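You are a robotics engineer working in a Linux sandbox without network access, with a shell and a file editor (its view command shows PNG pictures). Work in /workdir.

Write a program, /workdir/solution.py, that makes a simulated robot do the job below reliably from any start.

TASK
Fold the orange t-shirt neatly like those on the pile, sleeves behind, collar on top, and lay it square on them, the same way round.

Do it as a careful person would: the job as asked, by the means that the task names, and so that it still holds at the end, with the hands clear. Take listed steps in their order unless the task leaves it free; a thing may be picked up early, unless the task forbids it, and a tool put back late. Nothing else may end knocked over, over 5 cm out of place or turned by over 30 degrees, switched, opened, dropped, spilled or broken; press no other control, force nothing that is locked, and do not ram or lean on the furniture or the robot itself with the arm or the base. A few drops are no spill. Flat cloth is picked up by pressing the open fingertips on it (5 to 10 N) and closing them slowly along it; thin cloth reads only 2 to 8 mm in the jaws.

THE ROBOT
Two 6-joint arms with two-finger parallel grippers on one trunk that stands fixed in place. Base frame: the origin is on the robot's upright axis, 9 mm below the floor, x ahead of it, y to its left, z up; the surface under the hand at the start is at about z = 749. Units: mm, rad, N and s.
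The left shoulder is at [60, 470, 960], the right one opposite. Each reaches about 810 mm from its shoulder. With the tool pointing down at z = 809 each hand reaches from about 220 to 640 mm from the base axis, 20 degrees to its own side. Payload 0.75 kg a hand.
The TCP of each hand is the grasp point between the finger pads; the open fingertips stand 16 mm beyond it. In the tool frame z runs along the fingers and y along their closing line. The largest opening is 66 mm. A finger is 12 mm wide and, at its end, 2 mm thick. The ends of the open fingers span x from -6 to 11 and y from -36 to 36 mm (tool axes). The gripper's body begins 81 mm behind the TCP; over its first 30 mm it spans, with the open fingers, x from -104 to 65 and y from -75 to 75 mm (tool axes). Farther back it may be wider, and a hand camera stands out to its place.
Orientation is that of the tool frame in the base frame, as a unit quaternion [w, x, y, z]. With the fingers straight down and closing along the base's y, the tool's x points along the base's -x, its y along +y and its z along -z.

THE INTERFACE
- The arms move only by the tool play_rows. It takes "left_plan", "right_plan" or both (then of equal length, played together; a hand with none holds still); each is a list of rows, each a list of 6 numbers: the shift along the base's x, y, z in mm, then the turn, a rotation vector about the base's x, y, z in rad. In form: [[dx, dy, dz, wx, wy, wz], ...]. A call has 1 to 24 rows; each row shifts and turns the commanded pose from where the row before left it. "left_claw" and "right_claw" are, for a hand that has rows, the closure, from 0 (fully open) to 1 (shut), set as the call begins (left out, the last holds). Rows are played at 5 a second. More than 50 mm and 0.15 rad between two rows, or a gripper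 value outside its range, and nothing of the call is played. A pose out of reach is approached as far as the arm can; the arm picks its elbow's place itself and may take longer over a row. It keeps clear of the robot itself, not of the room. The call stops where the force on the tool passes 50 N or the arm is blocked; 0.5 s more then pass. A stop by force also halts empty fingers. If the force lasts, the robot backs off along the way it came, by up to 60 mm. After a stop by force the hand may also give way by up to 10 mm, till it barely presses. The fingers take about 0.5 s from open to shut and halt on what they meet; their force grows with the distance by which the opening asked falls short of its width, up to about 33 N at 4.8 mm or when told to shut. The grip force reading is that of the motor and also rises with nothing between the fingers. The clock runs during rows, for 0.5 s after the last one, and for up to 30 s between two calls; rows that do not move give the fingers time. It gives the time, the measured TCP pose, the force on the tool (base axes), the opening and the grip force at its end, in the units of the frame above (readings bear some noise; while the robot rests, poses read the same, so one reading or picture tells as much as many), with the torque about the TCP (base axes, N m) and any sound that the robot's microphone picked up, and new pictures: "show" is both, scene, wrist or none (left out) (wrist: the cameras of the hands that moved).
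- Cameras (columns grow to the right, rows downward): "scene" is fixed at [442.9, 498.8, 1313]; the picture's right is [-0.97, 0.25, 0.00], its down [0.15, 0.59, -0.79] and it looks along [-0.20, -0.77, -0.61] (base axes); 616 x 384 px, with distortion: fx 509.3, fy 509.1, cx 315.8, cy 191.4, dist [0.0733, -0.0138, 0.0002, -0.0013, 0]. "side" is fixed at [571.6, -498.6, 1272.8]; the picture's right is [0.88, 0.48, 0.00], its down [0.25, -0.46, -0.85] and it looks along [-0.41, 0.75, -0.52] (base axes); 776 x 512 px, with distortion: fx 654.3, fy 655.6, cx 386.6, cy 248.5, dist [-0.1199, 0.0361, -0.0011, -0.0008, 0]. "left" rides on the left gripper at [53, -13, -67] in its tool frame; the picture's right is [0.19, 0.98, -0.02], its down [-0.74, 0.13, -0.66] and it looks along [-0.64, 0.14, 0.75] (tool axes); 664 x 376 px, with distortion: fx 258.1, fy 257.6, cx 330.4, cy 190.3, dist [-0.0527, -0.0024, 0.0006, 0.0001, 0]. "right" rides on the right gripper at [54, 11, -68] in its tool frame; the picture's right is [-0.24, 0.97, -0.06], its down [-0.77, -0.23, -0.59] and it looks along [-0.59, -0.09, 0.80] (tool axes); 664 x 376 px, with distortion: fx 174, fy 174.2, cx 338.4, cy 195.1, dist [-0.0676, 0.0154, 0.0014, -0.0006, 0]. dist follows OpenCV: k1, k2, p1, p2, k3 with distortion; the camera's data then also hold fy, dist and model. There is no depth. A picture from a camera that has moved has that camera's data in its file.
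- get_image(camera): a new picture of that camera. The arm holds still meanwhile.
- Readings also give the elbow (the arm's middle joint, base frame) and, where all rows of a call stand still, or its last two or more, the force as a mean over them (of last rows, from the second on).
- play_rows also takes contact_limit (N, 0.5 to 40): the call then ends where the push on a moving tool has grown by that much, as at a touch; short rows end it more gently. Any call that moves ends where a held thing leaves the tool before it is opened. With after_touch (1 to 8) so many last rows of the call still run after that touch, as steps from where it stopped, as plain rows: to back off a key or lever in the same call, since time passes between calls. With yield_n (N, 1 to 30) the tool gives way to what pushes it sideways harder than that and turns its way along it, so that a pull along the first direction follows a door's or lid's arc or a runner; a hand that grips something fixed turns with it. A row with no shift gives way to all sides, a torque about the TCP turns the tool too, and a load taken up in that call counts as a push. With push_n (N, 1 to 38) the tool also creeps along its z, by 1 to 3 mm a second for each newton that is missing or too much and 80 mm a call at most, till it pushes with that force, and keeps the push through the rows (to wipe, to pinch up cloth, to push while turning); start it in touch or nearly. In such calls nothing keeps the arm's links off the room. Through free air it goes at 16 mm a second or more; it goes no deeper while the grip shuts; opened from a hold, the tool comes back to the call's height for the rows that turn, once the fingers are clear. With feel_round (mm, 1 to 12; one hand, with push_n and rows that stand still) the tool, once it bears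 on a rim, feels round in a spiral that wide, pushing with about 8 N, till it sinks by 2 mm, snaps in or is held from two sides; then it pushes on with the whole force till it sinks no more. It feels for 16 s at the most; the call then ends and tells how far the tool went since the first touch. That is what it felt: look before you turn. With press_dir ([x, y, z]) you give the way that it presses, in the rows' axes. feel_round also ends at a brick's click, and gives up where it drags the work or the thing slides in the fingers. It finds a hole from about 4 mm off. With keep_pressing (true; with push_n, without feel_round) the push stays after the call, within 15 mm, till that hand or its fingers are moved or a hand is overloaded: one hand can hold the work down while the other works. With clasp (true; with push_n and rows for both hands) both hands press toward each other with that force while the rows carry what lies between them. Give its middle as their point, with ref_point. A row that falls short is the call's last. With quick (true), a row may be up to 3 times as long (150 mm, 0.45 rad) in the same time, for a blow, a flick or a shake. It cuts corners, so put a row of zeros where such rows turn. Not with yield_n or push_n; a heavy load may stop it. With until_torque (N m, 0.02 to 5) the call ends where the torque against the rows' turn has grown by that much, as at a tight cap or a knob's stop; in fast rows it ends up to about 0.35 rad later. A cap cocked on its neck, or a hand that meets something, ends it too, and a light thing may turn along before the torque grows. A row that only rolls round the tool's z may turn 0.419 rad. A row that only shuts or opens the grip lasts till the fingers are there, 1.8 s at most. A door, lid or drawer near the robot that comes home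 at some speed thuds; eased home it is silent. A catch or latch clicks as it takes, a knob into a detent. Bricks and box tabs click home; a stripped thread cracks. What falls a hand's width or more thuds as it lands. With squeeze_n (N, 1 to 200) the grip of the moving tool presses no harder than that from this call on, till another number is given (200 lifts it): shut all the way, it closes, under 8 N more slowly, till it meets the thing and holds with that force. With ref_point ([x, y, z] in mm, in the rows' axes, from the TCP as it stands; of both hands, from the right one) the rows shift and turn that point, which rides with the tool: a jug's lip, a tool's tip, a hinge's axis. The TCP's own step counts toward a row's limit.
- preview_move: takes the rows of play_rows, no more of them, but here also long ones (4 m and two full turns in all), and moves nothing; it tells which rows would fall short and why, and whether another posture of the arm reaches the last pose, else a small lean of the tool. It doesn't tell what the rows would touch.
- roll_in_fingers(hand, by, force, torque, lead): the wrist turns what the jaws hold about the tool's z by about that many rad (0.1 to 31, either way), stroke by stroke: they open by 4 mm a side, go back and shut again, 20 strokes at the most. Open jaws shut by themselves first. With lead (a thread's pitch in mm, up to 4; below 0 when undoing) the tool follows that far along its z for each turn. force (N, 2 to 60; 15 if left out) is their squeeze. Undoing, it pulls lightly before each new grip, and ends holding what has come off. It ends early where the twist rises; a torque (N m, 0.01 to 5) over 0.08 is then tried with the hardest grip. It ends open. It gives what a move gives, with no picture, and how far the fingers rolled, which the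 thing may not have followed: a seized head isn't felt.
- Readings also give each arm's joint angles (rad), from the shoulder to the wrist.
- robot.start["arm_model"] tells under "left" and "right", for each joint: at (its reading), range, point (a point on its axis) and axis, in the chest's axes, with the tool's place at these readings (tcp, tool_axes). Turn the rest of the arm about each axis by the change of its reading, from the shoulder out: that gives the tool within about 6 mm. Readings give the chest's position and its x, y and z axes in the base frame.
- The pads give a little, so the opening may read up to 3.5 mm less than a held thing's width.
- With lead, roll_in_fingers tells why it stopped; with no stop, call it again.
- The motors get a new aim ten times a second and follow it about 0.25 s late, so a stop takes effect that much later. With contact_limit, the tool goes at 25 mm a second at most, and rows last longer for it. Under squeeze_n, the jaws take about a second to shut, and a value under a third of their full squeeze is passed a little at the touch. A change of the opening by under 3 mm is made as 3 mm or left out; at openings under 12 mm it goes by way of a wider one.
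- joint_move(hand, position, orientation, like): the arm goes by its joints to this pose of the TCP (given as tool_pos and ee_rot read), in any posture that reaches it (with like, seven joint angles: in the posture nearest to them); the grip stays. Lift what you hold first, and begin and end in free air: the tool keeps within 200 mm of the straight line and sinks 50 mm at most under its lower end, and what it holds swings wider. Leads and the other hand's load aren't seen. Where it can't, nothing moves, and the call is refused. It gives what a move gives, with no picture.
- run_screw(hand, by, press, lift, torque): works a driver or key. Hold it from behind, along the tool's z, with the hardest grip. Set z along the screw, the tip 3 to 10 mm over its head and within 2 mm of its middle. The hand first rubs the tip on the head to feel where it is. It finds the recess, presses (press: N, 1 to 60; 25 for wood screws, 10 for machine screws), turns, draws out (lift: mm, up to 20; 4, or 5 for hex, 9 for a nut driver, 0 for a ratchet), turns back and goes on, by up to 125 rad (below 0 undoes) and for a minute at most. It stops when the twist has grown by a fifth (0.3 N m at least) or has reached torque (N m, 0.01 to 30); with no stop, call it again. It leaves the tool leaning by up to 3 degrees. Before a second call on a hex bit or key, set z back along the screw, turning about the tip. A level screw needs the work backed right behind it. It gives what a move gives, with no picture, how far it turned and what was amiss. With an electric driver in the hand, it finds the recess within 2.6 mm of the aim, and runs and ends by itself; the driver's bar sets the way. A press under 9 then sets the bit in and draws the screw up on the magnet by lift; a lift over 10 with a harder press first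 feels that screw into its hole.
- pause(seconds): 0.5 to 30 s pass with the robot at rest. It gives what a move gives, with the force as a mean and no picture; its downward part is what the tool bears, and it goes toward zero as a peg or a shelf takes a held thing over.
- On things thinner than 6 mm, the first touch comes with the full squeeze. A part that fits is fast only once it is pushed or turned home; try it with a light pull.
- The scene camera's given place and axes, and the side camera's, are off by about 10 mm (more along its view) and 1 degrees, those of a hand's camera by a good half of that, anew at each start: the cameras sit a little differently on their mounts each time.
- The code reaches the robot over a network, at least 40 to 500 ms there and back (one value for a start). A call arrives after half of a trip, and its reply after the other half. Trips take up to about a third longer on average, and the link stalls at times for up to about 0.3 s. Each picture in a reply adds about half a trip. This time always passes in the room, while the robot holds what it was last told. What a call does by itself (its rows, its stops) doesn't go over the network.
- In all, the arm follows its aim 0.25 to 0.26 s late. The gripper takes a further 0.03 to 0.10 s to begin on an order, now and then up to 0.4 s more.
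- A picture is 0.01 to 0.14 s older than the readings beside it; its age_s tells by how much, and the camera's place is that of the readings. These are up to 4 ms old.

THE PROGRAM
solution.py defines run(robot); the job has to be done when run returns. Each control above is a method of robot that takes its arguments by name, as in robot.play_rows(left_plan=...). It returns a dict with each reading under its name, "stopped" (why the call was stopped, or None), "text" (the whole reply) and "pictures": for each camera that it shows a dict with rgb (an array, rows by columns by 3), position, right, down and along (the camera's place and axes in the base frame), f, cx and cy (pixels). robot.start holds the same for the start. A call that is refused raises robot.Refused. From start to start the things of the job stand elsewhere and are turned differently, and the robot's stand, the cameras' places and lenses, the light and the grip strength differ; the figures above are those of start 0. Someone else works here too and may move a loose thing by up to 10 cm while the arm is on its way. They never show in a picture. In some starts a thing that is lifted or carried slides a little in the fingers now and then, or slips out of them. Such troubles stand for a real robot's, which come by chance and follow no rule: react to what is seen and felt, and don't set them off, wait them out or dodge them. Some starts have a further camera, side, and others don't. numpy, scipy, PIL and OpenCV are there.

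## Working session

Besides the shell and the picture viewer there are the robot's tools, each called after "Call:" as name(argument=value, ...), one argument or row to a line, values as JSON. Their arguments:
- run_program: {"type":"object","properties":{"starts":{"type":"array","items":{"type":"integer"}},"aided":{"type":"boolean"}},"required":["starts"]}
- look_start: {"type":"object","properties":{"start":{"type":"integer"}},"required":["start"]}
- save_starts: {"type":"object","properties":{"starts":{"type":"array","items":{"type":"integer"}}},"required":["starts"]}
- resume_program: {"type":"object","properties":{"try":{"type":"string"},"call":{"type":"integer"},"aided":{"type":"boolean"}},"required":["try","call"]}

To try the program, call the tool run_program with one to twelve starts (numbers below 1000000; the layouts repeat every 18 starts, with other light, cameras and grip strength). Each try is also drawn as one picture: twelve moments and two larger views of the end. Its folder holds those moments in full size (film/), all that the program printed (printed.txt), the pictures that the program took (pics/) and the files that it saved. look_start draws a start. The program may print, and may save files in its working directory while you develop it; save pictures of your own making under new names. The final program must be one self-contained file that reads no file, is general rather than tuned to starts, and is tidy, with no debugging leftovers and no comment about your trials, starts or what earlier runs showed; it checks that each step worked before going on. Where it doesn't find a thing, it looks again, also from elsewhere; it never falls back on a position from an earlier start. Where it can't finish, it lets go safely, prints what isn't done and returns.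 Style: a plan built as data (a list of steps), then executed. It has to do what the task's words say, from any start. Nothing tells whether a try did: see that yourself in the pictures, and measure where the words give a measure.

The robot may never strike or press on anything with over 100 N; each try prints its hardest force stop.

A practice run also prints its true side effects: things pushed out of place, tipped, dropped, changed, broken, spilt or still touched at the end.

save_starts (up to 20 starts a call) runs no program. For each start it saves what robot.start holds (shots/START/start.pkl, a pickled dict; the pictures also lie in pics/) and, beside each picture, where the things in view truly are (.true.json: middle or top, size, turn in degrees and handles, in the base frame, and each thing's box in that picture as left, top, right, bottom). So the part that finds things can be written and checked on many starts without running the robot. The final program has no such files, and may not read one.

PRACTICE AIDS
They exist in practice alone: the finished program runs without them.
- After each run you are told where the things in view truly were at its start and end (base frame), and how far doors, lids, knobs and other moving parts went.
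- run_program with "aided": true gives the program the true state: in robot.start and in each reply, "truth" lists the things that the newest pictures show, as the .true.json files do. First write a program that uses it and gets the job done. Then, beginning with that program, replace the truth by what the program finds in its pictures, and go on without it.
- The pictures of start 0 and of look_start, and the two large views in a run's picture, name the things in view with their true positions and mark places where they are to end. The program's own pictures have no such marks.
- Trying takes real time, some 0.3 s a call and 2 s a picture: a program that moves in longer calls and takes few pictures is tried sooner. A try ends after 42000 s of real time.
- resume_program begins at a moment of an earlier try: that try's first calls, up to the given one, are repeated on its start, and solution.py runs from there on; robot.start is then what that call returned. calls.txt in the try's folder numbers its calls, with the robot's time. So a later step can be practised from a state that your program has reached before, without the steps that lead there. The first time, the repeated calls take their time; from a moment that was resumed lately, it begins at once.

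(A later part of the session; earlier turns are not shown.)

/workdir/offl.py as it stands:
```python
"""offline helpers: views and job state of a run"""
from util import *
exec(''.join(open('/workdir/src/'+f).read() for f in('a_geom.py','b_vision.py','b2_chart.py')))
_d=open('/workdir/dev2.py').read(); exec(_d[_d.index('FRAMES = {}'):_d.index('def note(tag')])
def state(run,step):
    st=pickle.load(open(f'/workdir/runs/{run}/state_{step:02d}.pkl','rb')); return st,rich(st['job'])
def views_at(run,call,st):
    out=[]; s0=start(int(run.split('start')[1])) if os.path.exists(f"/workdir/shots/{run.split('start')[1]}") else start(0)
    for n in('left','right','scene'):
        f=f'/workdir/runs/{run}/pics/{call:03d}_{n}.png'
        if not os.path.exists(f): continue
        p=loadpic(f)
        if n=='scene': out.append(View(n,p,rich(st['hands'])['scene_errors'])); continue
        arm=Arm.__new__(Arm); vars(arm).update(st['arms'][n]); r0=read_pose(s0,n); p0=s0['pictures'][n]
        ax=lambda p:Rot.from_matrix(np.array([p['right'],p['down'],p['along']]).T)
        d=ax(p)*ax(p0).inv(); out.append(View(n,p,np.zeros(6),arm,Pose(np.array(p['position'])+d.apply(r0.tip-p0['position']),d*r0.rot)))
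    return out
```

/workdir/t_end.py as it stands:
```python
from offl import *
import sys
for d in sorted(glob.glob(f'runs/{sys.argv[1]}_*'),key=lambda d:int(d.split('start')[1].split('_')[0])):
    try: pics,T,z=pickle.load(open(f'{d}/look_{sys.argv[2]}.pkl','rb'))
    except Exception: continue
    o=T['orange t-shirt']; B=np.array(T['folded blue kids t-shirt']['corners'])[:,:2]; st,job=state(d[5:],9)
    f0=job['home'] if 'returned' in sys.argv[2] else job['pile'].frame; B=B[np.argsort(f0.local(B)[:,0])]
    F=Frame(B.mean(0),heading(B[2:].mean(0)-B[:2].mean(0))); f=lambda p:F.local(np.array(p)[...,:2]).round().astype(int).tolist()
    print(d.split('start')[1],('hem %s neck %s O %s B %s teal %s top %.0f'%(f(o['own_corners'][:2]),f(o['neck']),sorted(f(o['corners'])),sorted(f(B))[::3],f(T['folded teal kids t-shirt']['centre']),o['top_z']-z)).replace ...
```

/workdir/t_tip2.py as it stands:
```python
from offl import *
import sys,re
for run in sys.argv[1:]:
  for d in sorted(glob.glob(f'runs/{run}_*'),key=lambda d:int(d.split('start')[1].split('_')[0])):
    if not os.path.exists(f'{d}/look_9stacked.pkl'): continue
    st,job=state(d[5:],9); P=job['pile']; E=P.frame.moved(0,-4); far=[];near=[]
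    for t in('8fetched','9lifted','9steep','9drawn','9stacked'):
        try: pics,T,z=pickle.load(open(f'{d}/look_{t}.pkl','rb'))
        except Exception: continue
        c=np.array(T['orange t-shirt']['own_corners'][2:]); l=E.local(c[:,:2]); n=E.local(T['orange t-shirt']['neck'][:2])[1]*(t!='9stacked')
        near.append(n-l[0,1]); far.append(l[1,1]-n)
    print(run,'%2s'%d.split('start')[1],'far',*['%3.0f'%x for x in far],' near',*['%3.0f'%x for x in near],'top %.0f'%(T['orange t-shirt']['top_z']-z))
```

```bash
cd /workdir && cat src/b_vision.py src/b2_chart.py dev2.py mk.py
```

```text
# ---------------------------------------------------------------- pictures

def disc(size):
    return cv2.getStructuringElement(cv2.MORPH_ELLIPSE, (size, size))


def orange_mask(rgb):
    r, g, b = cv2.split(cv2.GaussianBlur(rgb.astype(np.float32), (0, 0), 1.0))
    warm, red = (r - b) / (r + b + 16), (r - g) / (r + g + 16)
    hue = (g - b) / np.maximum(r - b, 1)
    core = (warm > 0.36) & (red > 0.14) & (hue > 0.2) & (r > 50)
    if core.sum() < 100:
        return core
    mask = (warm > 0.62 * np.percentile(warm[core], 70)) & (red > 0.08) & (hue > 0.1)
    return ndimage.binary_opening(mask, np.ones((3, 3)))


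def packet_mask(rgb):
    """The folded orange shirt, with the print on its front and without slivers of wooden floor."""
    mask = ndimage.binary_fill_holes(ndimage.binary_closing(orange_mask(rgb), disc(5)))
    mask = ndimage.binary_opening(mask, disc(13)).astype(np.uint8)
    for contour in cv2.findContours(mask, cv2.RETR_EXTERNAL, cv2.CHAIN_APPROX_SIMPLE)[0]:
        cv2.fillConvexPoly(mask, cv2.convexHull(contour), 1)
    return mask > 0


def tints(rgb):
    """The colour channels as shares of the pale table's."""
    rgb = cv2.GaussianBlur(rgb.astype(np.float32), (0, 0), 1.0)
    pixels = rgb[::4, ::4].reshape(-1, 3)
    paleness = pixels.min(1)
    return cv2.split(rgb / (1 + np.median(pixels[paleness >= np.percentile(paleness, 85)], axis=0)))


def pile_mask(rgb):
    r, g, b = tints(rgb)
    cool = np.maximum(g, b)
    return ((cool - r) / (cool + r + 0.08) > 0.13) & (b > 1.15 * r)


def dark_mask(rgb):
    """The robot's own parts with the gleams on them, and shadows too deep to see into."""
    dark = (np.max(tints(rgb), axis=0) < 0.3).astype(np.uint8)
    dark = cv2.morphologyEx(dark, cv2.MORPH_CLOSE, disc(45))
    return ndimage.binary_dilation(dark, iterations=2)


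class View:
    """One picture, with what is needed to lay its pixels out on a level plane."""

    def __init__(self, name, picture, errors, arm=None, read=None):
        self.name, self.picture, self.rgb = name, picture, picture["rgb"]
        self.arm, self.read = arm, read
        self.place = np.array(picture["position"], float)
        self.axes = np.array([picture["right"], picture["down"], picture["along"]], float)
        self.effects = arm.joint_effects(read) if arm else None
        self.errors = errors        # this picture's own shift (mm) and turn (deg)

    def camera(self):
        """The camera's corrected place and axes."""
        place, turn = self.place + self.errors[:3], Rot.from_rotvec(self.errors[3:] * DEG)
        if self.arm:
            tool_turn, shift = self.arm.offset(self.effects)
            bracket = self.read.rot.apply(self.arm.errors[11:].reshape(2, 3))
            place = self.read.tip + shift + tool_turn.apply(place + bracket[0] - self.read.tip)
            turn = turn * tool_turn * Rot.from_rotvec(bracket[1] * DEG)
        return place, turn.apply(self.axes)

    def distort(self, x, y):
        """Pixels of rays (x, y, 1), and the lens' stretch there."""
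        p = self.picture
        k1, k2, p1, p2, k3 = p.get("dist", np.zeros(5))
        r2 = x * x + y * y
        gain = 1 + r2 * (k1 + r2 * (k2 + r2 * k3))
        col = p["cx"] + p["f"] * (x * gain + 2 * p1 * x * y + p2 * (r2 + 2 * x * x))
        row = p["cy"] + p.get("fy", p["f"]) * (y * gain + 2 * p2 * x * y + p1 * (r2 + 2 * y * y))
        return np.stack([col, row], -1), 1 + r2 * (3 * k1 + r2 * (5 * k2 + 7 * r2 * k3))

    def rays(self, pixels):
        """Rays through pixels in the camera's axes, without those beyond the lens' range."""
        ray = np.zeros((len(pixels), 2))
        for _ in range(40):
            seen, stretch = self.distort(*ray.T)
            ray += (pixels - seen) / (self.picture["f"] * np.maximum(stretch, 1)[:, None])
            ray = np.clip(ray, -5, 5)
        return np.c_[ray, np.ones(len(ray))][np.linalg.norm(pixels - seen, axis=1) < 0.3]

    def on_plane(self, rays, z):
        """Where rays meet the plane at height z, and how far from the camera that is."""
        place, axes = self.camera()
        way = rays @ axes
        way = way * ((z - place[2]) / np.minimum(way[:, 2], -1e-3))[:, None]
        return place[:2] + way[:, :2], np.linalg.norm(way, axis=1)

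    def pixels(self, points):
        """The pixels of points, and which of them the picture covers."""
        place, axes = self.camera()
        x, y, depth = np.moveaxis((points - place) @ axes.T, -1, 0)
        x, y = x / np.maximum(depth, 1), y / np.maximum(depth, 1)
        pixels, stretch = self.distort(x, y)
        inside = ((pixels > 1) & (pixels < np.array(self.rgb.shape[1::-1]) - 2)).all(-1)
        return pixels, inside & (depth > 1) & (stretch > 0.2) & (x * x + y * y < 6)

    def from_above(self, image, places, z, unseen):
        """An image's values at places on the plane at height z."""
        pixels, covered = self.pixels(np.dstack([places, np.full(places.shape[:2], z)]))
        return np.where(covered, cv2.remap(image, pixels.astype(np.float32), None, cv2.INTER_NEAREST), unseen)

    def blobs_near(self, mask, z, centre, radius):
        """The parts of a mask that lie near a place on the plane."""
        labels, count = ndimage.label(mask)
        kept = np.zeros_like(mask)
        for label in np.flatnonzero(np.bincount(labels.ravel())[1:] > 150) + 1:
            rays = self.rays(np.argwhere(labels == label)[::25, ::-1])
            places = self.on_plane(rays, z)[0]
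            if len(rays) and np.median(np.linalg.norm(places - centre, axis=1)) < radius:
                kept |= labels == label
        return kept

    def edge_rays(self, mask, every=3):
        """Rays through the mask's outline where it borders on the pale table."""
        contours = cv2.findContours(mask.astype(np.uint8), cv2.RETR_EXTERNAL, cv2.CHAIN_APPROX_NONE)[0]
        contours = [c[:, 0].astype(float) for c in contours if len(c) > 40]
        if not contours:
            return np.zeros((0, 3))
        points, tangents = (np.vstack([ndimage.gaussian_filter1d(c, width, 0, order, mode="wrap")
                                       for c in contours])[::every] for width, order in ((1, 0), (2.5, 1)))
        normals = tangents[:, ::-1] * [-1, 1] / (np.linalg.norm(tangents, axis=1)[:, None] + 1e-9)
        steps = np.arange(-4, 5.1, 0.5)
        across = (points[:, None] + steps[:, None] * normals[:, None]).astype(np.float32)
        colours = cv2.remap(cv2.GaussianBlur(self.rgb.astype(np.float32), (0, 0), 0.7),
                            across, None, cv2.INTER_LINEAR)
        inner, outer = colours[:, :2].mean(1), colours[:, -2:].mean(1)
        pale = (outer > inner * [0.5, 0.9, 1.4] + [0, 0, 6]).all(1)
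        rise = (colours[..., 2] - inner[:, 2:]) / np.maximum(outer - inner, 1)[:, 2:]
        shift = steps[-1] + 0.25 - 0.5 * np.clip((rise - 0.2) / 0.4, 0, 1).sum(1)
        rays = self.rays((points + shift[:, None] * normals)[pale])
        return rays[rays @ self.axes[:, 2] < -0.3 * np.linalg.norm(rays, axis=1)]


# ---------------------------------------------------------------- the flat shirt

# Half the cut of a t-shirt as (u from the hem, v from the middle), mm; it is scaled to what is seen.
CUT = {"hem": (0, 166.5), "armpit": (261, 164.4), "cuff": (246, 206.5), "sleeve": (346, 252.5),
       "shoulder": (407.5, 135), "yoke": (433.5, 63.5), "collar": (444, 50.5), "nape": (434, 28)}
LENGTH = CUT["nape"][0]


def shirt_outline(scale):
    half = np.array(list(CUT.values())) * scale
    return np.vstack([half, half[::-1] * [1, -1]])


def place_shirt(points, scale, guesses, fold=1000.0):
    """Matches edge points with a shirt whose side beyond v = fold is folded in.

    Gives its frame, where that fold lies at the hem and at the nape, and the mean miss in mm."""
    points, outline = points[::max(1, len(points) // 250)], shirt_outline(scale)

    def misses(x):
        local = Frame(x[:2], x[2] * DEG).local(points)
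        beyond_fold = local[:, 1] - np.interp(local[:, 0], (0, LENGTH), x[3:])
        return np.r_[np.maximum(outline_distance(outline, local), beyond_fold), 0.02 * (x[3:] - fold)]

    best = min((least_squares(misses, np.r_[guess.origin, guess.angle / DEG, fold, fold], loss="soft_l1",
                              f_scale=4, max_nfev=60) for guess in guesses), key=lambda fit: fit.cost)
    return Frame(best.x[:2], wrap(best.x[2] * DEG)), best.x[3:], np.abs(best.fun).mean()


def calibrate(arms, sightings, frame, z):
    """Fits the shirt's place, height and size together with the arms' and cameras' errors.

    sightings pairs each view with the rays through the flat shirt's outline in it."""
    shirt = np.zeros(6)
    start = np.r_[frame.origin, frame.angle, z, 1, 1]
    everything = range(len(sightings))
    blocks = [(shirt, np.array([50, 50, 0.2, 30, 0.03, 0.02]), everything)]
    blocks += [(arm.errors, Arm.SPREAD, [k for k in everything if sightings[k][0].arm is arm])
               for arm in arms]
    blocks += [(view.errors, np.repeat([0.5, 0.1] if view.arm else [10, 0.8], 3), [k])
               for k, (view, _) in enumerate(sightings)]
    unknowns = [(values, i, spread[i], seen_in) for values, spread, seen_in in blocks
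                for i in range(len(values))]
    first = np.cumsum([0] + [len(rays) for _, rays in sightings])

    def current():
        x, y, angle, height, size, breadth = start + shirt
        return Frame((x, y), angle), height, size * np.array([1, breadth])

    def misses(k):
        place, height, scale = current()
        points, distance = sightings[k][0].on_plane(sightings[k][1], height)
        return outline_distance(shirt_outline(scale), place.local(points)) * 300 / distance

    for tolerance in (30, 20, 12, 8, 5, 3, 2, 2):
        miss = np.concatenate([misses(k) for k in everything])
        slopes = np.zeros((len(miss), len(unknowns)))
        for column, (values, i, spread, seen_in) in enumerate(unknowns):
            values[i] += 1e-3 * spread
            for k in seen_in:
                rows = slice(first[k], first[k + 1])
                slopes[rows, column] = (misses(k) - miss[rows]) / 1e-3
            values[i] -= 1e-3 * spread
        weighted = slopes.T / (1.5 * (tolerance ** 2 + miss ** 2))
        prior = np.array([values[i] / spread for values, i, spread, _ in unknowns])
        step = np.linalg.solve(weighted @ slopes + np.eye(len(unknowns)), weighted @ miss + prior)
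        for (values, i, spread, _), change in zip(unknowns, step):
            values[i] -= change * spread
    return (*current(), [np.median(np.abs(misses(k))) for k in everything])


# ---------------------------------------------------------------- things on the table

CELL = 2.0                  # mm
GRID = np.stack(np.meshgrid(np.arange(120, 900, CELL), np.arange(-760, 560, CELL), indexing="ij"), -1)

Patch = namedtuple("Patch", "cells edge middle colour heights")
Box = namedtuple("Box", "frame length width")       # the frame lies in its middle


def chart(views, colour, heights):
    """For each cell of GRID: 1 where all views allow the colour at these heights, else 0; NaN if unseen."""
    shares, blurs = [], []
    for view in views:
        kinds = np.where(ndimage.binary_fill_holes(colour(view.rgb)), 2, dark_mask(view.rgb)).astype(np.uint8)
        seen = np.min([view.from_above(kinds, GRID, z, 1) for z in heights], axis=0)
        cloth, known = (cv2.GaussianBlur(cells.astype(float), (0, 0), 1.5) for cells in (seen == 2, seen != 1))
        place = view.camera()[0]
        drop = place[2] - heights[0]
        shares.append(np.where(known > 0.6, cloth / (known + 1e-9), np.nan))
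        blurs.append(np.where(known > 0.6, drop + ((GRID - place[:2]) ** 2).sum(2) / drop, np.inf))
    return np.fmin.reduce(np.where(blurs <= 1.8 * np.min(blurs, axis=0), shares, np.nan))


def large_parts(cells):
    labels = ndimage.label(cells)[0]
    return [labels == 1 + k for k in np.flatnonzero(np.bincount(labels.ravel())[1:] * CELL ** 2 > 90 ** 2)]


def bare_table(shares):
    """The cells of a chart that lack its colour, but for prints and seams on the cloth."""
    return sum(large_parts(ndimage.binary_opening(shares <= 0.5, iterations=3)), np.zeros(shares.shape)) > 0


def find_patches(views, colour, heights):
    """The garments of one colour that the views show."""
    shares = chart(views, colour, heights)
    table, patches = bare_table(shares), []
    cloth = ndimage.binary_fill_holes(ndimage.binary_closing(shares > 0.5, iterations=5)) & ~table
    for cells in large_parts(ndimage.binary_opening(cloth, iterations=2)):
        rim = (cells & ndimage.binary_dilation(table)) | (table & ndimage.binary_dilation(cells))
        if rim.sum() > 150:
            patches.append(Patch(cells, GRID[rim], GRID[cells].mean(0), colour, heights))
    return patches


def has_moved(patch, views):
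    """Whether the table now shows well inside a patch, and its cloth well outside."""
    shares, away = chart(views, patch.colour, patch.heights), ndimage.distance_transform_edt(~patch.cells) * CELL
    bared = bare_table(shares) & ndimage.binary_erosion(patch.cells, iterations=6)
    covered = (shares > 0.5) & (away > 12) & (away < 100)
    note("moved?", bared.sum() / patch.cells.sum() * 100, covered.sum() / patch.cells.sum() * 100)
    return min(bared.sum(), covered.sum()) > 0.025 * patch.cells.sum()


def fit_box(patch, toward):
    """The rectangle along a patch's edge, headed as nearly this way as its sides allow."""
    middle, size, angle = cv2.minAreaRect(GRID[patch.cells].astype(np.float32))
    quarters = round(wrap(toward - angle * DEG) / (np.pi / 2))
    first = np.r_[middle, angle + 90 * quarters, np.roll(size, quarters)]

    def misses(x):
        beyond = np.abs(Frame(x[:2], x[2] * DEG).local(patch.edge)) - x[3:] / 2
        return np.r_[beyond.max(1), 0.1 * (x - first)]

    x = least_squares(misses, first, loss="soft_l1", f_scale=2).x
    return Box(Frame(x[:2], wrap(x[2] * DEG)), x[3], x[4])


def misfit(box, other):
    """The most by which a box differs from another, in size or in the place of an edge's middle."""
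    shift, growth = other.frame.local(box.frame.origin), np.array([box.length - other.length, box.width - other.width])
    return max(*np.abs(growth), *(np.abs(shift) + np.abs(growth) / 2))


def pushing_stand(box, goal):
    """Where two fingers stand, in a box's axes and facing it, whose push takes it along an arc into goal."""
    step = box.frame.inner(goal)
    lever = (box.length ** 2 + box.width ** 2) / 14 * step.angle / (1 + np.linalg.norm(step.origin))
    thrust = Frame((0, 0), heading(step.origin) - step.angle / 2).moved(0, -np.clip(lever, -55, 55))
    rays = unit(np.arange(360) * DEG).T
    rim = rays / np.linalg.norm(2 * rays / (box.length, box.width), 8, axis=1)[:, None]
    along, across = thrust.local(rim).T
    near = np.linalg.norm(rim - rim[np.argmin(np.where(along < 0, np.abs(across), np.inf))], axis=1) < JAW / 2
    right, left = rim[near][np.argsort(across[near])[[0, -1]]]
    return Frame((left + right) / 2, heading(left - right) - np.pi / 2)


def side_edges(patch, frame, u):
    """How far a patch reaches to the left (1) and to the right (-1) of a frame's axis, at u."""
    along, across = frame.local(GRID[patch.cells]).T
    cuts = [across[np.abs(along - at) < CELL] for at in u + np.arange(-8, 9, 4)]
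    if not all(map(len, cuts)):
        raise Failed("there is no cloth where it is to be gripped")
    return {side: np.median([np.max(side * cut) for cut in cuts]) for side in (1, -1)}


def hem_offset(views, frame, z):
    """How far left of a frame's origin a lifted strip's trailing end lies; 0 if its edges don't show."""
    u, v = np.meshgrid(np.arange(-12, 13, 4), np.arange(-150, 151, 2), indexing="ij")
    bare = np.any([view.from_above(ndimage.binary_fill_holes(orange_mask(view.rgb)).astype(np.uint8),
                                   frame.origin + np.stack([u, v], -1) @ frame.axes, z, 1) == 0
                   for view in views], axis=0)
    left, right = (np.percentile(np.where(bare & (side * v > 20), side * v, 999).min(1), 30) for side in (1, -1))
    return (left - right) / 2 if 120 < left + right < 200 else 0


def collar_marks(view, box, z):
    """How much seam shows in the middle of a folded shirt's front end, and of its rear end."""
    u, v = np.meshgrid(np.arange(-80, -10, 1.5) + box.length / 2, np.arange(-60, 61, 1.5), indexing="ij")
    grey = np.log(8 + cv2.GaussianBlur(view.rgb.astype(np.float32).mean(2), (0, 0), 0.7))
    grey[~ndimage.binary_fill_holes(pile_mask(view.rgb))] = np.nan
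    marks = []
    for end in (1, -1):
        top = view.from_above(grey, box.frame.origin + np.stack([end * u, v], -1) @ box.frame.axes, z, np.nan)
        marks.append(np.nanmean(np.abs(ndimage.gaussian_laplace(top, 2.5))[4:-4, 4:-4]))
    return marks



# ---- development harness (never part of the final program)
import pickle, base64, time, zlib, sys
np.set_printoptions(suppress=True, precision=1, linewidth=220)
LOG = open('log.txt', 'w')
def fmt(a):
    if isinstance(a, Box): return 'Box(%.0f,%.0f %.1f° %.0fx%.0f)' % (*a.frame.origin, a.frame.angle / DEG, a.length, a.width)
    return '%.1f' % a if isinstance(a, (float, np.floating)) else str(a)
def log(*a): LOG.write(' '.join(map(fmt, a)) + '\n'); LOG.flush()
TRUTH = {}; CALLS = [0]; T0 = time.time(); JOB = []; VAR = {}; SHOW = 'none'; SHOW2 = 'scene'; STEP = [-1, '']
class Spy:
    def __init__(s, robot):
        s.r = robot; s.start = robot.start; s.note(s.start); s.Refused = robot.Refused
    def note(s, r):
        for o in r.get('truth', []): TRUTH[o['name']] = o
    def __getattr__(s, name):
        def call(**k):
            r = getattr(s.r, name)(**k); CALLS[0] += 1; s.note(r); return r
        return call
_follow = Hands.follow
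def follow(s, path, *args, **how):
    f = sys._getframe(1); names = []
    while f and len(names) < 3: names.append(f.f_code.co_name); f = f.f_back
    try: _follow(s, path, *args, **how)
    finally:
        r = s.reply
        for h in path[0]:
            p = s.pose(h); a = s.aim[h]
            log(CALLS[0], '<'.join(n for n in names if n != 'go')[:24], h[0], 't', r['clock'], 'aim', a.tip.round(0), 'err', p.tip - a.tip, 'rot', (p.rot * a.rot.inv()).as_rotvec() / DEG,
                'z', (100 * a.rot.apply(UP)).round(), 'q', (np.array(r[h + '_joint angles'][4:]) / DEG).round(), 'Fz', r[h + '_contact_force'][2], 'w', r[h + '_grip_width'], r['stopped'] or '',
                [l[:160] for l in r['text'].split('\n') if 'short' in l] or '', round(time.time() - T0))
Hands.follow = follow
def plain(x):
    if isinstance(x, Frame): return ('F', x.origin, x.angle, id(x))
    if isinstance(x, Rot): return ('R', x.as_quat())
    if callable(x): return ('C', x.__name__)
    if hasattr(x, '_fields'): return ('N', type(x).__name__, [plain(y) for y in x])
    if isinstance(x, dict): return ('D', {k: plain(y) for k, y in x.items()})
    return ('V', x)
FRAMES = {}
def rich(x):
    k = x[0]
    if k == 'F': return FRAMES.setdefault(x[3], Frame(x[1], x[2]))
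    if k == 'R': return Rot.from_quat(x[1])
    if k == 'C': return globals()[x[1]]
    if k == 'N': return globals()[x[1]](*map(rich, x[2]))
    if k == 'D': return {k: rich(y) for k, y in x[1].items()}
    return x[1]
def note(tag, *a):
    job = JOB[0]; H = job.hands
    log('#', tag, *a, '@%d t%.0f' % (CALLS[0], H.reply['clock']))
    if tag == 'STEP':
        if a[0] != STEP[1]:
            STEP[:] = [s.name for s in _plan()].index(a[0]), a[0]
            pickle.dump(dict(step=a[0], call=CALLS[0], truth=dict(TRUTH), layout=VAR['layout'], job=plain({k: v for k, v in vars(job).items() if k != 'hands'}), hands=plain({k: getattr(H, k) for k in ('sent', 'aim', 'trim', 'scene_errors')}),
                         arms={h: vars(H.arms[h]) for h in HANDS}), open('state_%02d.pkl' % STEP[0], 'wb'))
    elif not tag.startswith(('TROUBLE', 'moved')):
        out = {}
        for v in H.views():
            place, axes = v.camera(); out[v.name] = dict(v.picture, position=place, right=axes[0], down=axes[1], along=axes[2])
        pickle.dump((out, dict(TRUTH), job.table), open('look_%d%s.pkl' % (STEP[0], tag), 'wb'))
        for n, o in TRUTH.items():
            if 'orange' in n or ('kids' in n and tag in ('pile', 'fetched', 'stacked', 'patted', 'returned')): log('   TRUE', n[:12], str({k: o[k] for k in o if k not in ('name', 'box')}).replace('.0', '').replace(', ', ',').replace("'", ''))
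def wrist_angles(arm, pose):
    w, tool = arm.wrist(pose), pose.rot.apply(UP); out, sl = normed(w * [1, 1, 0]), arm.upper_arm_slope(w)
    fore = normed(w - arm.upper * (np.cos(sl) * out + np.sin(sl) * UP)); n = normed(np.cross(fore, tool)); p = np.cross(UP, out); y = pose.rot.apply([0, 1, 0])
    return np.array([np.arctan2(np.cross(p, n) @ fore, p @ n), np.arccos(fore @ tool), np.arctan2(np.cross(n, y) @ tool, n @ y)]) / DEG
_rows_to = Hands.rows_to
def rows_to(s, poses, pace):
    rows = _rows_to(s, poses, pace)
    for h in poses:
        q = wrist_angles(s.arms[h], s.aim[h]); extra = (s.aim[h].rot * poses[h].rot.inv()).magnitude() / DEG
        if abs(q[0]) > 140 or q[1] < 10 or abs(q[2]) > 168 or not s.arms[h].reaches(s.aim[h]) or (extra > 4 and s.aim[h].tip[2] < 800): log('   RISK', h, s.aim[h].tip.round(), q.round(), s.arms[h].reaches(s.aim[h]), extra)
    return rows
Hands.rows_to = rows_to
_init, _run, _plan = Job.__init__, run, make_plan
RESUME = None; LAST = 99
LAYOUTS = np.array([(426,54),(454,50),(434,71),(443,148),(419,124),(462,50),(437,25),(428,58),(502,137),(458,109),(453,52),(486,125),(491,-32),(496,137),(468,156),(513,161),(455,-81),(466,27)])
def init(s, robot):
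    JOB.append(s)
    if not RESUME: return _init(s, robot)
    Arm.__init__ = lambda a, start, hand: vars(a).update(RESUME['arms'][hand])
    _init(s, robot); vars(s).update(rich(RESUME['job'])); vars(s.hands).update(rich(RESUME['hands']))
Job.__init__ = init
def make_plan():
    plan = _plan()
    return plan[[s.name for s in plan].index(RESUME['step']) if RESUME else 0:LAST + 1]
def run(robot):
    if RESUME: TRUTH.update(RESUME['truth']); CALLS[0] = RESUME['call']
    spy = Spy(robot); o = TRUTH.get('orange t-shirt')
    VAR['layout'] = RESUME['layout'] if RESUME else int(np.linalg.norm(LAYOUTS - o['centre'][:2], axis=1).argmin()) if o else 0
    VAR.update(variant(VAR['layout'])); log('# VAR', VAR)
    _run(spy)
"""mk.py [RUN STEP [LAST]]: builds the development solution.py, to resume at a step of a run"""
import sys,pickle,zlib,base64
s=''.join(open(f).read() for f in('src/a_geom.py','src/b_vision.py','src/b2_chart.py','src/c_motion.py','src/d_job.py','dev2.py','var.py'))
a=sys.argv[1:]
if len(a)>1:
    raw=open(f'runs/{a[0]}/state_{int(a[1]):02d}.pkl','rb').read(); st=pickle.loads(raw); print(st['step'],'call',st['call'])
    s+='RESUME=pickle.loads(zlib.decompress(base64.b64decode(%r)))\n'%base64.b64encode(zlib.compress(raw))
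if len(a) in(1,3): s+='LAST=%s\n'%a[-1]
open('solution.py','w').write(s)
```

Call:
run_program(
  starts=[26,34,22,29,28,30,27,21,31,0,16,24],
  aided=true,
)

```text
start 26: the program ran to its end; ended at 190 s after 85 calls; force stops 0; side effects: none; picture: runs/046_start26/film.png
truly, at the start (base frame, mm): orange t-shirt middle [502.0, 137.0, 736.0], its own corners (two of the hem, then the upper outer ends) [[286.0, -49.0, 736.0], [256.0, 282.0, 736.0], [594.0, 398.0, 737.0], [638.0, -104.0, 737.0]], the middle of its top edge [704.0, 155.0, 736.0], 100% lying open; folded blue kids t-shirt middle [517.0, -346.0, 764.0]; folded teal kids t-shirt middle [511.0, -340.0, 744.0]
truly, at the end (base frame, mm): orange t-shirt middle [502.0, -346.0, 785.0], its own corners (two of the hem, then the upper outer ends) [[593.0, -340.0, 788.0], [596.0, -362.0, 785.0], [503.0, -404.0, 779.0], [472.0, -295.0, 785.0]], the middle of its top edge [614.0, -351.0, 776.0], 26% lying open; folded blue kids t-shirt middle [529.0, -345.0, 762.0]; folded teal kids t-shirt middle [525.0, -342.0, 743.0]
The orange shirt lies folded on the pile.

start 34: the program ran to its end; ended at 253 s after 95 calls; force stops 0; side effects: none; picture: runs/046_start34/film.png
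truly, at the start (base frame, mm): orange t-shirt middle [455.0, -81.0, 740.0], its own corners (two of the hem, then the upper outer ends) [[205.0, -218.0, 740.0], [245.0, 112.0, 740.0], [599.0, 155.0, 740.0], [538.0, -346.0, 741.0]], the middle of its top edge [656.0, -106.0, 739.0], 100% lying open; folded blue kids t-shirt middle [384.0, -523.0, 768.0]; folded teal kids t-shirt middle [379.0, -516.0, 748.0]
truly, at the end (base frame, mm): orange t-shirt middle [380.0, -503.0, 787.0], its own corners (two of the hem, then the upper outer ends) [[463.0, -519.0, 790.0], [470.0, -539.0, 789.0], [390.0, -570.0, 784.0], [353.0, -452.0, 787.0]], the middle of its top edge [490.0, -520.0, 782.0], 27% lying open; folded blue kids t-shirt middle [401.0, -510.0, 765.0]; folded teal kids t-shirt middle [396.0, -506.0, 747.0]
The orange shirt lies folded on the pile.

start 22: the program ran to its end; ended at 227 s after 85 calls; force stops 0; side effects: none; picture: runs/046_start22/film.png
truly, at the start (base frame, mm): orange t-shirt middle [419.0, 124.0, 732.0], its own corners (two of the hem, then the upper outer ends) [[185.0, -38.0, 732.0], [190.0, 295.0, 732.0], [538.0, 375.0, 733.0], [530.0, -130.0, 733.0]], the middle of its top edge [622.0, 121.0, 732.0], 100% lying open; folded blue kids t-shirt middle [522.0, -335.0, 760.0]; folded teal kids t-shirt middle [515.0, -329.0, 740.0]
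truly, at the end (base frame, mm): orange t-shirt middle [502.0, -334.0, 779.0], its own corners (two of the hem, then the upper outer ends) [[593.0, -307.0, 783.0], [588.0, -339.0, 781.0], [510.0, -317.0, 768.0], [444.0, -288.0, 778.0]], the middle of its top edge [615.0, -312.0, 776.0], 26% lying open; folded blue kids t-shirt middle [524.0, -335.0, 758.0]; folded teal kids t-shirt middle [520.0, -331.0, 739.0]; socket switch middle [884.0, -356.0, 1017.0], turned to -7.0 degrees (shut -7.0, open 7.0); second socket switch middle [882.0, -385.0, 1017.0], turned to 7.0 degrees (shut -7.0, open 7.0)
truly, parts that move: socket switch turns from -7 (shut) to 7 (open) degrees: -7 at the start, -7 to -7 on the way, -7 at the end; second socket switch turns from -7 (shut) to 7 (open) degrees: 7 at the start, 7 to 7 on the way, 7 at the end
The orange shirt lies folded on the pile.

start 29: the program ran to its end; ended at 221 s after 86 calls; force stops 0; side effects: none; picture: runs/046_start29/film.png
truly, at the start (base frame, mm): orange t-shirt middle [486.0, 125.0, 735.0], its own corners (two of the hem, then the upper outer ends) [[279.0, -72.0, 734.0], [234.0, 258.0, 734.0], [565.0, 391.0, 735.0], [634.0, -109.0, 735.0]], the middle of its top edge [687.0, 153.0, 734.0], 100% lying open; folded blue kids t-shirt middle [461.0, -283.0, 762.0]; folded teal kids t-shirt middle [454.0, -278.0, 742.0]
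truly, at the end (base frame, mm): orange t-shirt middle [449.0, -275.0, 783.0], its own corners (two of the hem, then the upper outer ends) [[537.0, -244.0, 783.0], [542.0, -276.0, 782.0], [462.0, -346.0, 781.0], [410.0, -219.0, 780.0]], the middle of its top edge [560.0, -258.0, 775.0], 27% lying open; folded blue kids t-shirt middle [467.0, -270.0, 761.0]; folded teal kids t-shirt middle [461.0, -267.0, 742.0]
The orange shirt lies folded on the pile.

start 28: the program ran to its end; ended at 210 s after 86 calls; force stops 0; side effects: none; picture: runs/046_start28/film.png
truly, at the start (base frame, mm): orange t-shirt middle [453.0, 52.0, 739.0], its own corners (two of the hem, then the upper outer ends) [[218.0, -110.0, 738.0], [224.0, 223.0, 739.0], [571.0, 302.0, 740.0], [563.0, -202.0, 739.0]], the middle of its top edge [655.0, 49.0, 738.0], 100% lying open; folded blue kids t-shirt middle [492.0, -397.0, 767.0]; folded teal kids t-shirt middle [485.0, -393.0, 746.0]
truly, at the end (base frame, mm): orange t-shirt middle [479.0, -390.0, 787.0], its own corners (two of the hem, then the upper outer ends) [[564.0, -351.0, 786.0], [584.0, -386.0, 791.0], [482.0, -450.0, 783.0], [428.0, -335.0, 784.0]], the middle of its top edge [588.0, -357.0, 784.0], 26% lying open; folded blue kids t-shirt middle [503.0, -383.0, 764.0]; folded teal kids t-shirt middle [498.0, -381.0, 746.0]
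The orange shirt lies folded on the pile.

start 30: the program ran to its end; ended at 214 s after 86 calls; force stops 0; side effects: none; picture: runs/046_start30/film.png
truly, at the start (base frame, mm): orange t-shirt middle [491.0, -32.0, 738.0], its own corners (two of the hem, then the upper outer ends) [[326.0, -266.0, 737.0], [217.0, 49.0, 738.0], [517.0, 244.0, 739.0], [681.0, -233.0, 739.0]], the middle of its top edge [682.0, 34.0, 737.0], 100% lying open; folded blue kids t-shirt middle [355.0, -532.0, 766.0]; folded teal kids t-shirt middle [352.0, -524.0, 745.0]
truly, at the end (base frame, mm): orange t-shirt middle [352.0, -524.0, 786.0], its own corners (two of the hem, then the upper outer ends) [[441.0, -539.0, 786.0], [440.0, -571.0, 788.0], [399.0, -493.0, 787.0], [348.0, -467.0, 783.0]], the middle of its top edge [453.0, -576.0, 788.0], 27% lying open; folded blue kids t-shirt middle [374.0, -536.0, 764.0]; folded teal kids t-shirt middle [369.0, -531.0, 745.0]
The orange shirt lies folded on the pile.

start 27: the program ran to its end; ended at 262 s after 86 calls; force stops 0; side effects: none; picture: runs/046_start27/film.png
truly, at the start (base frame, mm): orange t-shirt middle [458.0, 109.0, 745.0], its own corners (two of the hem, then the upper outer ends) [[212.0, -35.0, 745.0], [243.0, 297.0, 745.0], [596.0, 349.0, 746.0], [548.0, -153.0, 746.0]], the middle of its top edge [660.0, 90.0, 745.0], 100% lying open
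truly, at the end (base frame, mm): orange t-shirt middle [525.0, -311.0, 794.0], its own corners (two of the hem, then the upper outer ends) [[615.0, -327.0, 796.0], [616.0, -343.0, 797.0], [528.0, -348.0, 783.0], [519.0, -255.0, 787.0]], the middle of its top edge [631.0, -338.0, 791.0], 26% lying open; folded blue kids t-shirt middle [545.0, -318.0, 771.0]; folded teal kids t-shirt middle [543.0, -313.0, 752.0]
truly, parts that move: socket switch turns from -7 (shut) to 7 (open) degrees: -7 at the start, -7 to -7 on the way, -7 at the end; second socket switch turns from -7 (shut) to 7 (open) degrees: 7 at the start, 7 to 7 on the way, 7 at the end
The orange shirt lies folded on the pile.

start 21: the program ran to its end; ended at 202 s after 82 calls; force stops 0; side effects: none; picture: runs/046_start21/film.png
truly, at the start (base frame, mm): orange t-shirt middle [443.0, 148.0, 750.0], its own corners (two of the hem, then the upper outer ends) [[209.0, -16.0, 749.0], [213.0, 317.0, 750.0], [560.0, 399.0, 750.0], [555.0, -106.0, 750.0]], the middle of its top edge [645.0, 146.0, 749.0], 100% lying open; folded blue kids t-shirt middle [487.0, -297.0, 778.0]; folded teal kids t-shirt middle [479.0, -294.0, 757.0]
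truly, at the end (base frame, mm): orange t-shirt middle [473.0, -294.0, 799.0], its own corners (two of the hem, then the upper outer ends) [[562.0, -253.0, 798.0], [562.0, -275.0, 801.0], [467.0, -321.0, 789.0], [406.0, -247.0, 796.0]], the middle of its top edge [572.0, -245.0, 799.0], 26% lying open; folded blue kids t-shirt middle [490.0, -284.0, 776.0]; folded teal kids t-shirt middle [485.0, -282.0, 757.0]
truly, parts that move: socket switch turns from -7 (shut) to 7 (open) degrees: -7 at the start, -7 to -7 on the way, -7 at the end; second socket switch turns from -7 (shut) to 7 (open) degrees: 7 at the start, 7 to 7 on the way, 7 at the end
The orange shirt lies folded on the pile.

start 31: the program ran to its end; ended at 189 s after 79 calls; force stops 0; side effects: none; picture: runs/046_start31/film.png
truly, at the start (base frame, mm): orange t-shirt middle [496.0, 137.0, 746.0], its own corners (two of the hem, then the upper outer ends) [[262.0, -26.0, 745.0], [267.0, 307.0, 746.0], [615.0, 387.0, 746.0], [606.0, -117.0, 746.0]], the middle of its top edge [699.0, 134.0, 745.0], 100% lying open; folded blue kids t-shirt middle [406.0, -284.0, 774.0]; folded teal kids t-shirt middle [400.0, -278.0, 753.0]
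truly, at the end (base frame, mm): orange t-shirt middle [392.0, -281.0, 793.0], its own corners (two of the hem, then the upper outer ends) [[495.0, -258.0, 794.0], [493.0, -296.0, 794.0], [387.0, -339.0, 788.0], [340.0, -208.0, 792.0]], the middle of its top edge [504.0, -280.0, 791.0], 27% lying open; folded blue kids t-shirt middle [413.0, -279.0, 772.0]; folded teal kids t-shirt middle [410.0, -275.0, 753.0]
The orange shirt lies folded on the pile.

start 0: the program ran to its end; ended at 192 s after 79 calls; force stops 0; side effects: none; picture: runs/046_start0/film.png
truly, at the start (base frame, mm): orange t-shirt middle [426.0, 54.0, 751.0], its own corners (two of the hem, then the upper outer ends) [[197.0, -117.0, 751.0], [191.0, 216.0, 751.0], [535.0, 309.0, 752.0], [545.0, -196.0, 752.0]], the middle of its top edge [628.0, 58.0, 751.0], 100% lying open; folded blue kids t-shirt middle [365.0, -447.0, 779.0]; folded teal kids t-shirt middle [362.0, -439.0, 759.0]
truly, at the end (base frame, mm): orange t-shirt middle [361.0, -443.0, 798.0], its own corners (two of the hem, then the upper outer ends) [[444.0, -475.0, 802.0], [438.0, -489.0, 803.0], [382.0, -420.0, 797.0], [372.0, -407.0, 792.0]], the middle of its top edge [460.0, -493.0, 792.0], 27% lying open; folded blue kids t-shirt middle [381.0, -455.0, 777.0]; folded teal kids t-shirt middle [380.0, -449.0, 758.0]
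The orange shirt lies folded on the pile.

start 16: the program ran to its end; ended at 215 s after 82 calls; force stops 0; side effects: none; picture: runs/046_start16/film.png
truly, at the start (base frame, mm): orange t-shirt middle [455.0, -81.0, 740.0], its own corners (two of the hem, then the upper outer ends) [[205.0, -218.0, 740.0], [245.0, 112.0, 740.0], [599.0, 155.0, 740.0], [538.0, -346.0, 741.0]], the middle of its top edge [656.0, -106.0, 739.0], 100% lying open; folded blue kids t-shirt middle [384.0, -523.0, 768.0]; folded teal kids t-shirt middle [379.0, -516.0, 748.0]; socket switch middle [815.0, -542.0, 1025.0], turned to -7.0 degrees (shut -7.0, open 7.0)
truly, at the end (base frame, mm): orange t-shirt middle [371.0, -514.0, 789.0], its own corners (two of the hem, then the upper outer ends) [[470.0, -520.0, 791.0], [465.0, -549.0, 790.0], [406.0, -471.0, 790.0], [378.0, -469.0, 781.0]], the middle of its top edge [479.0, -536.0, 793.0], 26% lying open; folded blue kids t-shirt middle [392.0, -523.0, 766.0]; folded teal kids t-shirt middle [388.0, -518.0, 747.0]
truly, parts that move: socket switch turns from -7 (shut) to 7 (open) degrees: -7 at the start, -7 to -7 on the way, -7 at the end
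The orange shirt lies folded on the pile.

start 24: the program ran to its end; ended at 213 s after 81 calls; force stops 0; side effects: none; picture: runs/046_start24/film.png
truly, at the start (base frame, mm): orange t-shirt middle [437.0, 25.0, 751.0], its own corners (two of the hem, then the upper outer ends) [[194.0, -126.0, 750.0], [216.0, 206.0, 751.0], [567.0, 269.0, 751.0], [534.0, -234.0, 751.0]], the middle of its top edge [639.0, 12.0, 750.0], 100% lying open
truly, at the end (base frame, mm): orange t-shirt middle [409.0, -429.0, 796.0], its own corners (two of the hem, then the upper outer ends) [[438.0, -323.0, 796.0], [475.0, -346.0, 799.0], [374.0, -382.0, 796.0], [382.0, -404.0, 790.0]], the middle of its top edge [464.0, -340.0, 802.0], 27% lying open; folded blue kids t-shirt middle [423.0, -409.0, 774.0]; folded teal kids t-shirt middle [415.0, -413.0, 757.0]
The orange shirt lies folded on the pile.
```

```bash
cd /workdir && ./rs 046 'lifted|stacked|TROUBLE' 170; python t_end.py 046 11returned; python t_sh.py 046; python t_tip2.py 046
```

```text
0 lifted 21 -31 @62|stacked (337,-100 35° 213x188) [-6.6 3. ] -1.4 17 @69
16 lifted -5.0 0.0 @65|stacked (352,-103 37° 211x183) [-0.2 2.8] 0.1 10 @72
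21 lifted -22 20 @65|stacked (357,-98 40° 206x180) [-0.4 -5. ] 1.8 9.5 @72
22 lifted 8.0 -15 @63|stacked (345,-101 37° 211x181) [-1.7 -1. ] -1.4 8.2 @70|T check @80
24 lifted 3.8 -10 @59|stacked (356,-95 37° 208x181) [-4.2 -0.7] 1.4 8.0 @66|T check @76
26 lifted -1.2 -4.6 @68|stacked (351,-99 38° 213x180) [-4.1 -1. ] 1.4 9.1 @75
27 lifted -11 7.2 @64|stacked (355,-89 35° 206x183) [-0.5 2.4] -1.4 12 @71|T check @81
28 lifted -5.8 1.0 @64|stacked (330,-88 37° 212x187) [-4.6 1.6] 1.4 16 @71|T check @81
29 lifted -12 8.4 @69|stacked (352,-94 36° 212x188) [-0.4 -1.3] -0.2 12 @76
30 lifted 1.0 -7.2 @68|stacked (346,-92 34° 209x188) [-5.1 1.8] 0.1 20 @75
31 lifted 0.0 -6.0 @62|stacked (343,-88 33° 210x184) [-2.1 0.9] -0.9 11 @69
34 T the fingers closed on nothing @33|T check @38|lifted 29 -41 @78|stacked (329,-89 31° 206x196) [-4.1 5.4] -3.0 23 @85
0 hem [[78,7 78,-9]] neck [100,-4] O [[-107,-88 -96,101 92,-87 92,87]] B [[-100,69 98,91]] teal [9,5] top 69
16 hem [[89,19 90,-10]] neck [101,6] O [[-106,-79 -102,91 97,-80 98,86]] B [[-100,69 101,-92]] teal [8,5] top 71
21 hem [[92,0 83,-20]] neck [104,3] O [[-102,75 -100,-94 100,78 102,-86]] B [[-100,-69 100,92]] teal [10,5] top 76
22 hem [[84,17 74,-14]] neck [105,8] O [[-108,-81 -95,95 96,-82 101,82]] B [[-101,-69 100,92]] teal [9,4] top 72
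24 hem [[87,42 88,-2]] neck [87,11] O [[-118,94 -105,-88 86,94 100,-68]] B [[-108,69 105,78]] teal [-1,13] top 78
26 hem [[77,4 80,-18]] neck [98,-7] O [[-104,-87 -102,91 94,-87 95,77]] B [[-101,-68 101,92]] teal [9,4] top 71
27 hem [[83,5 87,-11]] neck [100,-3] O [[-106,-76 -102,97 96,-86 98,83]] B [[-102,-69 100,-92]] teal [9,5] top 78
28 hem [[73,22 83,-17]] neck [95,10] O [[-107,-89 -105,100 78,100 95,-74]] B [[-110,69 114,80]] teal [2,11] top 71
29 hem [[87,10 85,-22]] neck [106,-8] O [[-105,-87 -97,92 101,-88 105,76]] B [[-100,-69 100,92]] teal [8,4] top 70
30 hem [[68,32 80,2]] neck [94,3] O [[-123,91 -111,-85 76,98 88,-78]] B [[-111,69 113,79]] teal [-1,10] top 74
31 hem [[95,17 91,-21]] neck [103,-6] O [[-97,-86 -94,98 93,-89 104,84]] B [[-99,-70 99,92]] teal [9,5] top 77
34 hem [[68,9 79,-10]] neck [95,12] O [[-108,-86 -108,102 80,98 88,-76]] B [[-110,69 113,79]] teal [0,10] top 74
046  0 W 175 seen 162 157 151 151 147 hem 156 rear 188 front 176 | drift  38 top   2 neck  -4 hemskew  30 bend   1 ang 0
046 16 W 176 seen 153 150 152 153 152 hem 163 rear 176 front 170 | drift  17 top  -0 neck   5 hemskew  10 bend  -2 ang -1
046 21 W 176 seen 156 148 145 152 145 hem 161 rear 168 front 174 | drift  -9 top   4 neck   3 hemskew  13 bend  -4 ang 2
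046 22 W 177 seen 152 147 148 155 154 hem 170 rear 177 front 169 | drift  26 top  -1 neck   7 hemskew  20 bend  -2 ang 2
046 24 W 178 seen 160 155 153 157 153 hem 163 rear 176 front 173 | drift  24 top   3 neck   1 hemskew   3 bend  -3 ang -2
046 26 W 176 seen 156 146 145 146 138 hem 157 rear 178 front 164 | drift  12 top   4 neck  -3 hemskew   9 bend  -5 ang -0
046 27 W 173 seen 164 157 153 151 145 hem 155 rear 174 front 174 | drift  10 top   1 neck   8 hemskew   8 bend  -1 ang -0
046 28 W 176 seen 154 151 156 158 154 hem 167 rear 183 front 176 | drift  14 top   4 neck   1 hemskew  15 bend   3 ang 1
046 29 W 179 seen 154 152 148 151 144 hem 158 rear 177 front 168 | drift   7 top   1 neck   6 hemskew  24 bend   1 ang -0
046 30 W 174 seen 148 142 146 146 143 hem 162 rear 176 front 175 | drift  19 top   0 neck  -4 hemskew   5 bend  -6 ang -1
046 31 W 178 seen 162 155 154 161 160 hem 168 rear 182 front 176 | drift  17 top   1 neck   3 hemskew  27 bend   3 ang -1
046 34 W 177 seen 168 159 156 160 150 hem 162 rear 190 front 184 | drift  52 top   7 neck  -1 hemskew  12 bend   5 ang -1
[ 1.    0.27 -0.39  0.13  0.51 -0.26]
[1] [ 1.87 14.98] 14.2 14.8
[1, 2] [ 0.73 -1.23 19.38] 13.5 14.8
[1, 2, 3] [ 0.86 -1.25  0.31 14.7 ] 13.3 14.8
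[1, 4] [ 0.67  2.13 19.18] 12.6 14.8
[1, 2, 3, 4, 5] [-4.75 -3.19 -1.24  5.65  4.08 57.52] 8.7 14.8
046  0 far -44  56  61  58  45  near -57 -60 -62 -48 -36 top 70
046 16 far -69  50  55  51  55  near -72 -56 -60 -46 -59 top 74
046 21 far -87  99  99  70  71  near -34 -42  41  34  21 top 83
046 22 far -68  54  58  49  59  near -24 -27 -28 -19 -20 top 74
046 24 far -65  72  73  40  38  near -65 -55 -58 -55 -59 top 76
046 26 far -67  97  95  71  46  near -60 -30 101  91  62 top 75
046 27 far -67 108 110  90  66  near -49  52  53  38  23 top 79
046 28 far -65  62  68  78  78  near -50 -54 -56 -45  55 top 76
046 29 far -49  65  66  60  67  near -49  58  60  84  68 top 75
046 30 far -59  54  53  53  58  near -65 -68 -73 -65 -54 top 76
046 31 far -62  90  93  73  76  near -35  59  55  86  57 top 79
046 34 far -34  73  76  52  56  near -57  22  11  20  60 top 72
```

```bash
cd /workdir && cat stk.py t_end.py && python stk.py 046 9stacked:s,10patted:s,10patted:r,11returned:r 26,34,22,29,28,30
```

```text
"""stk.py RUN tags: scene crop and top view of looks"""
from offl import *
import sys
cols=[]
for d in sorted(glob.glob(f'runs/{sys.argv[1]}_*'),key=lambda d:int(d.split('start')[1].split('_')[0])):
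    if len(sys.argv)>3 and d.split('start')[1] not in sys.argv[3].split(','): continue
    col=[]
    for t in sys.argv[2].split(','):
        tag,c=t.split(':'); H=240 if c!='s' else 170
        try: pics,T,z=pickle.load(open(f'{d}/look_{tag}.pkl','rb'))
        except Exception: col.append(np.zeros((H,230,3),'u1')); continue
        b=np.array(T['folded blue kids t-shirt']['centre']); V=View('',pics[{'l':'left','r':'right','s':'scene'}[c]],np.zeros(6))
        if c=='s':
            (cx,cy),_=V.pixels(b+[0,0,15]); k=np.linalg.norm(V.place-b)/509/1.4
            im=cv2.warpAffine(V.rgb,np.array([[k,0,115-k*cx],[0,k,85-k*cy]]),(230,H),flags=cv2.INTER_CUBIC)
        else:
            x,y=np.meshgrid(b[0]-(np.arange(H)-120)*1.35,b[1]-(np.arange(230)-115)*1.35,indexing='ij')
            im=cv2.remap(V.rgb,V.pixels(np.dstack([x,y,x*0+z+(55 if tag[0] in '91' else 30)]))[0].astype('f4'),None,cv2.INTER_CUBIC)
        im=im[...,::-1].copy(); cv2.putText(im,d.split('start')[1]+':'+tag,(3,14),0,0.45,(255,0,0),1); col.append(im)
    cols.append(np.vstack(col))
cv2.imwrite('v/m.png',np.hstack(cols))
from offl import *
import sys
for d in sorted(glob.glob(f'runs/{sys.argv[1]}_*'),key=lambda d:int(d.split('start')[1].split('_')[0])):
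    try: pics,T,z=pickle.load(open(f'{d}/look_{sys.argv[2]}.pkl','rb'))
    except Exception: continue
    o=T['orange t-shirt']; B=np.array(T['folded blue kids t-shirt']['corners'])[:,:2]; st,job=state(d[5:],9)
    f0=job['home'] if 'returned' in sys.argv[2] else job['pile'].frame; B=B[np.argsort(f0.local(B)[:,0])]
    F=Frame(B.mean(0),heading(B[2:].mean(0)-B[:2].mean(0))); f=lambda p:F.local(np.array(p)[...,:2]).round().astype(int).tolist()
    print(d.split('start')[1],('hem %s neck %s O %s B %s teal %s top %.0f'%(f(o['own_corners'][:2]),f(o['neck']),sorted(f(o['corners'])),sorted(f(B))[::3],f(T['folded teal kids t-shirt']['centre']),o['top_z']-z)).replace(', ',',').replace('],[',' '))
```

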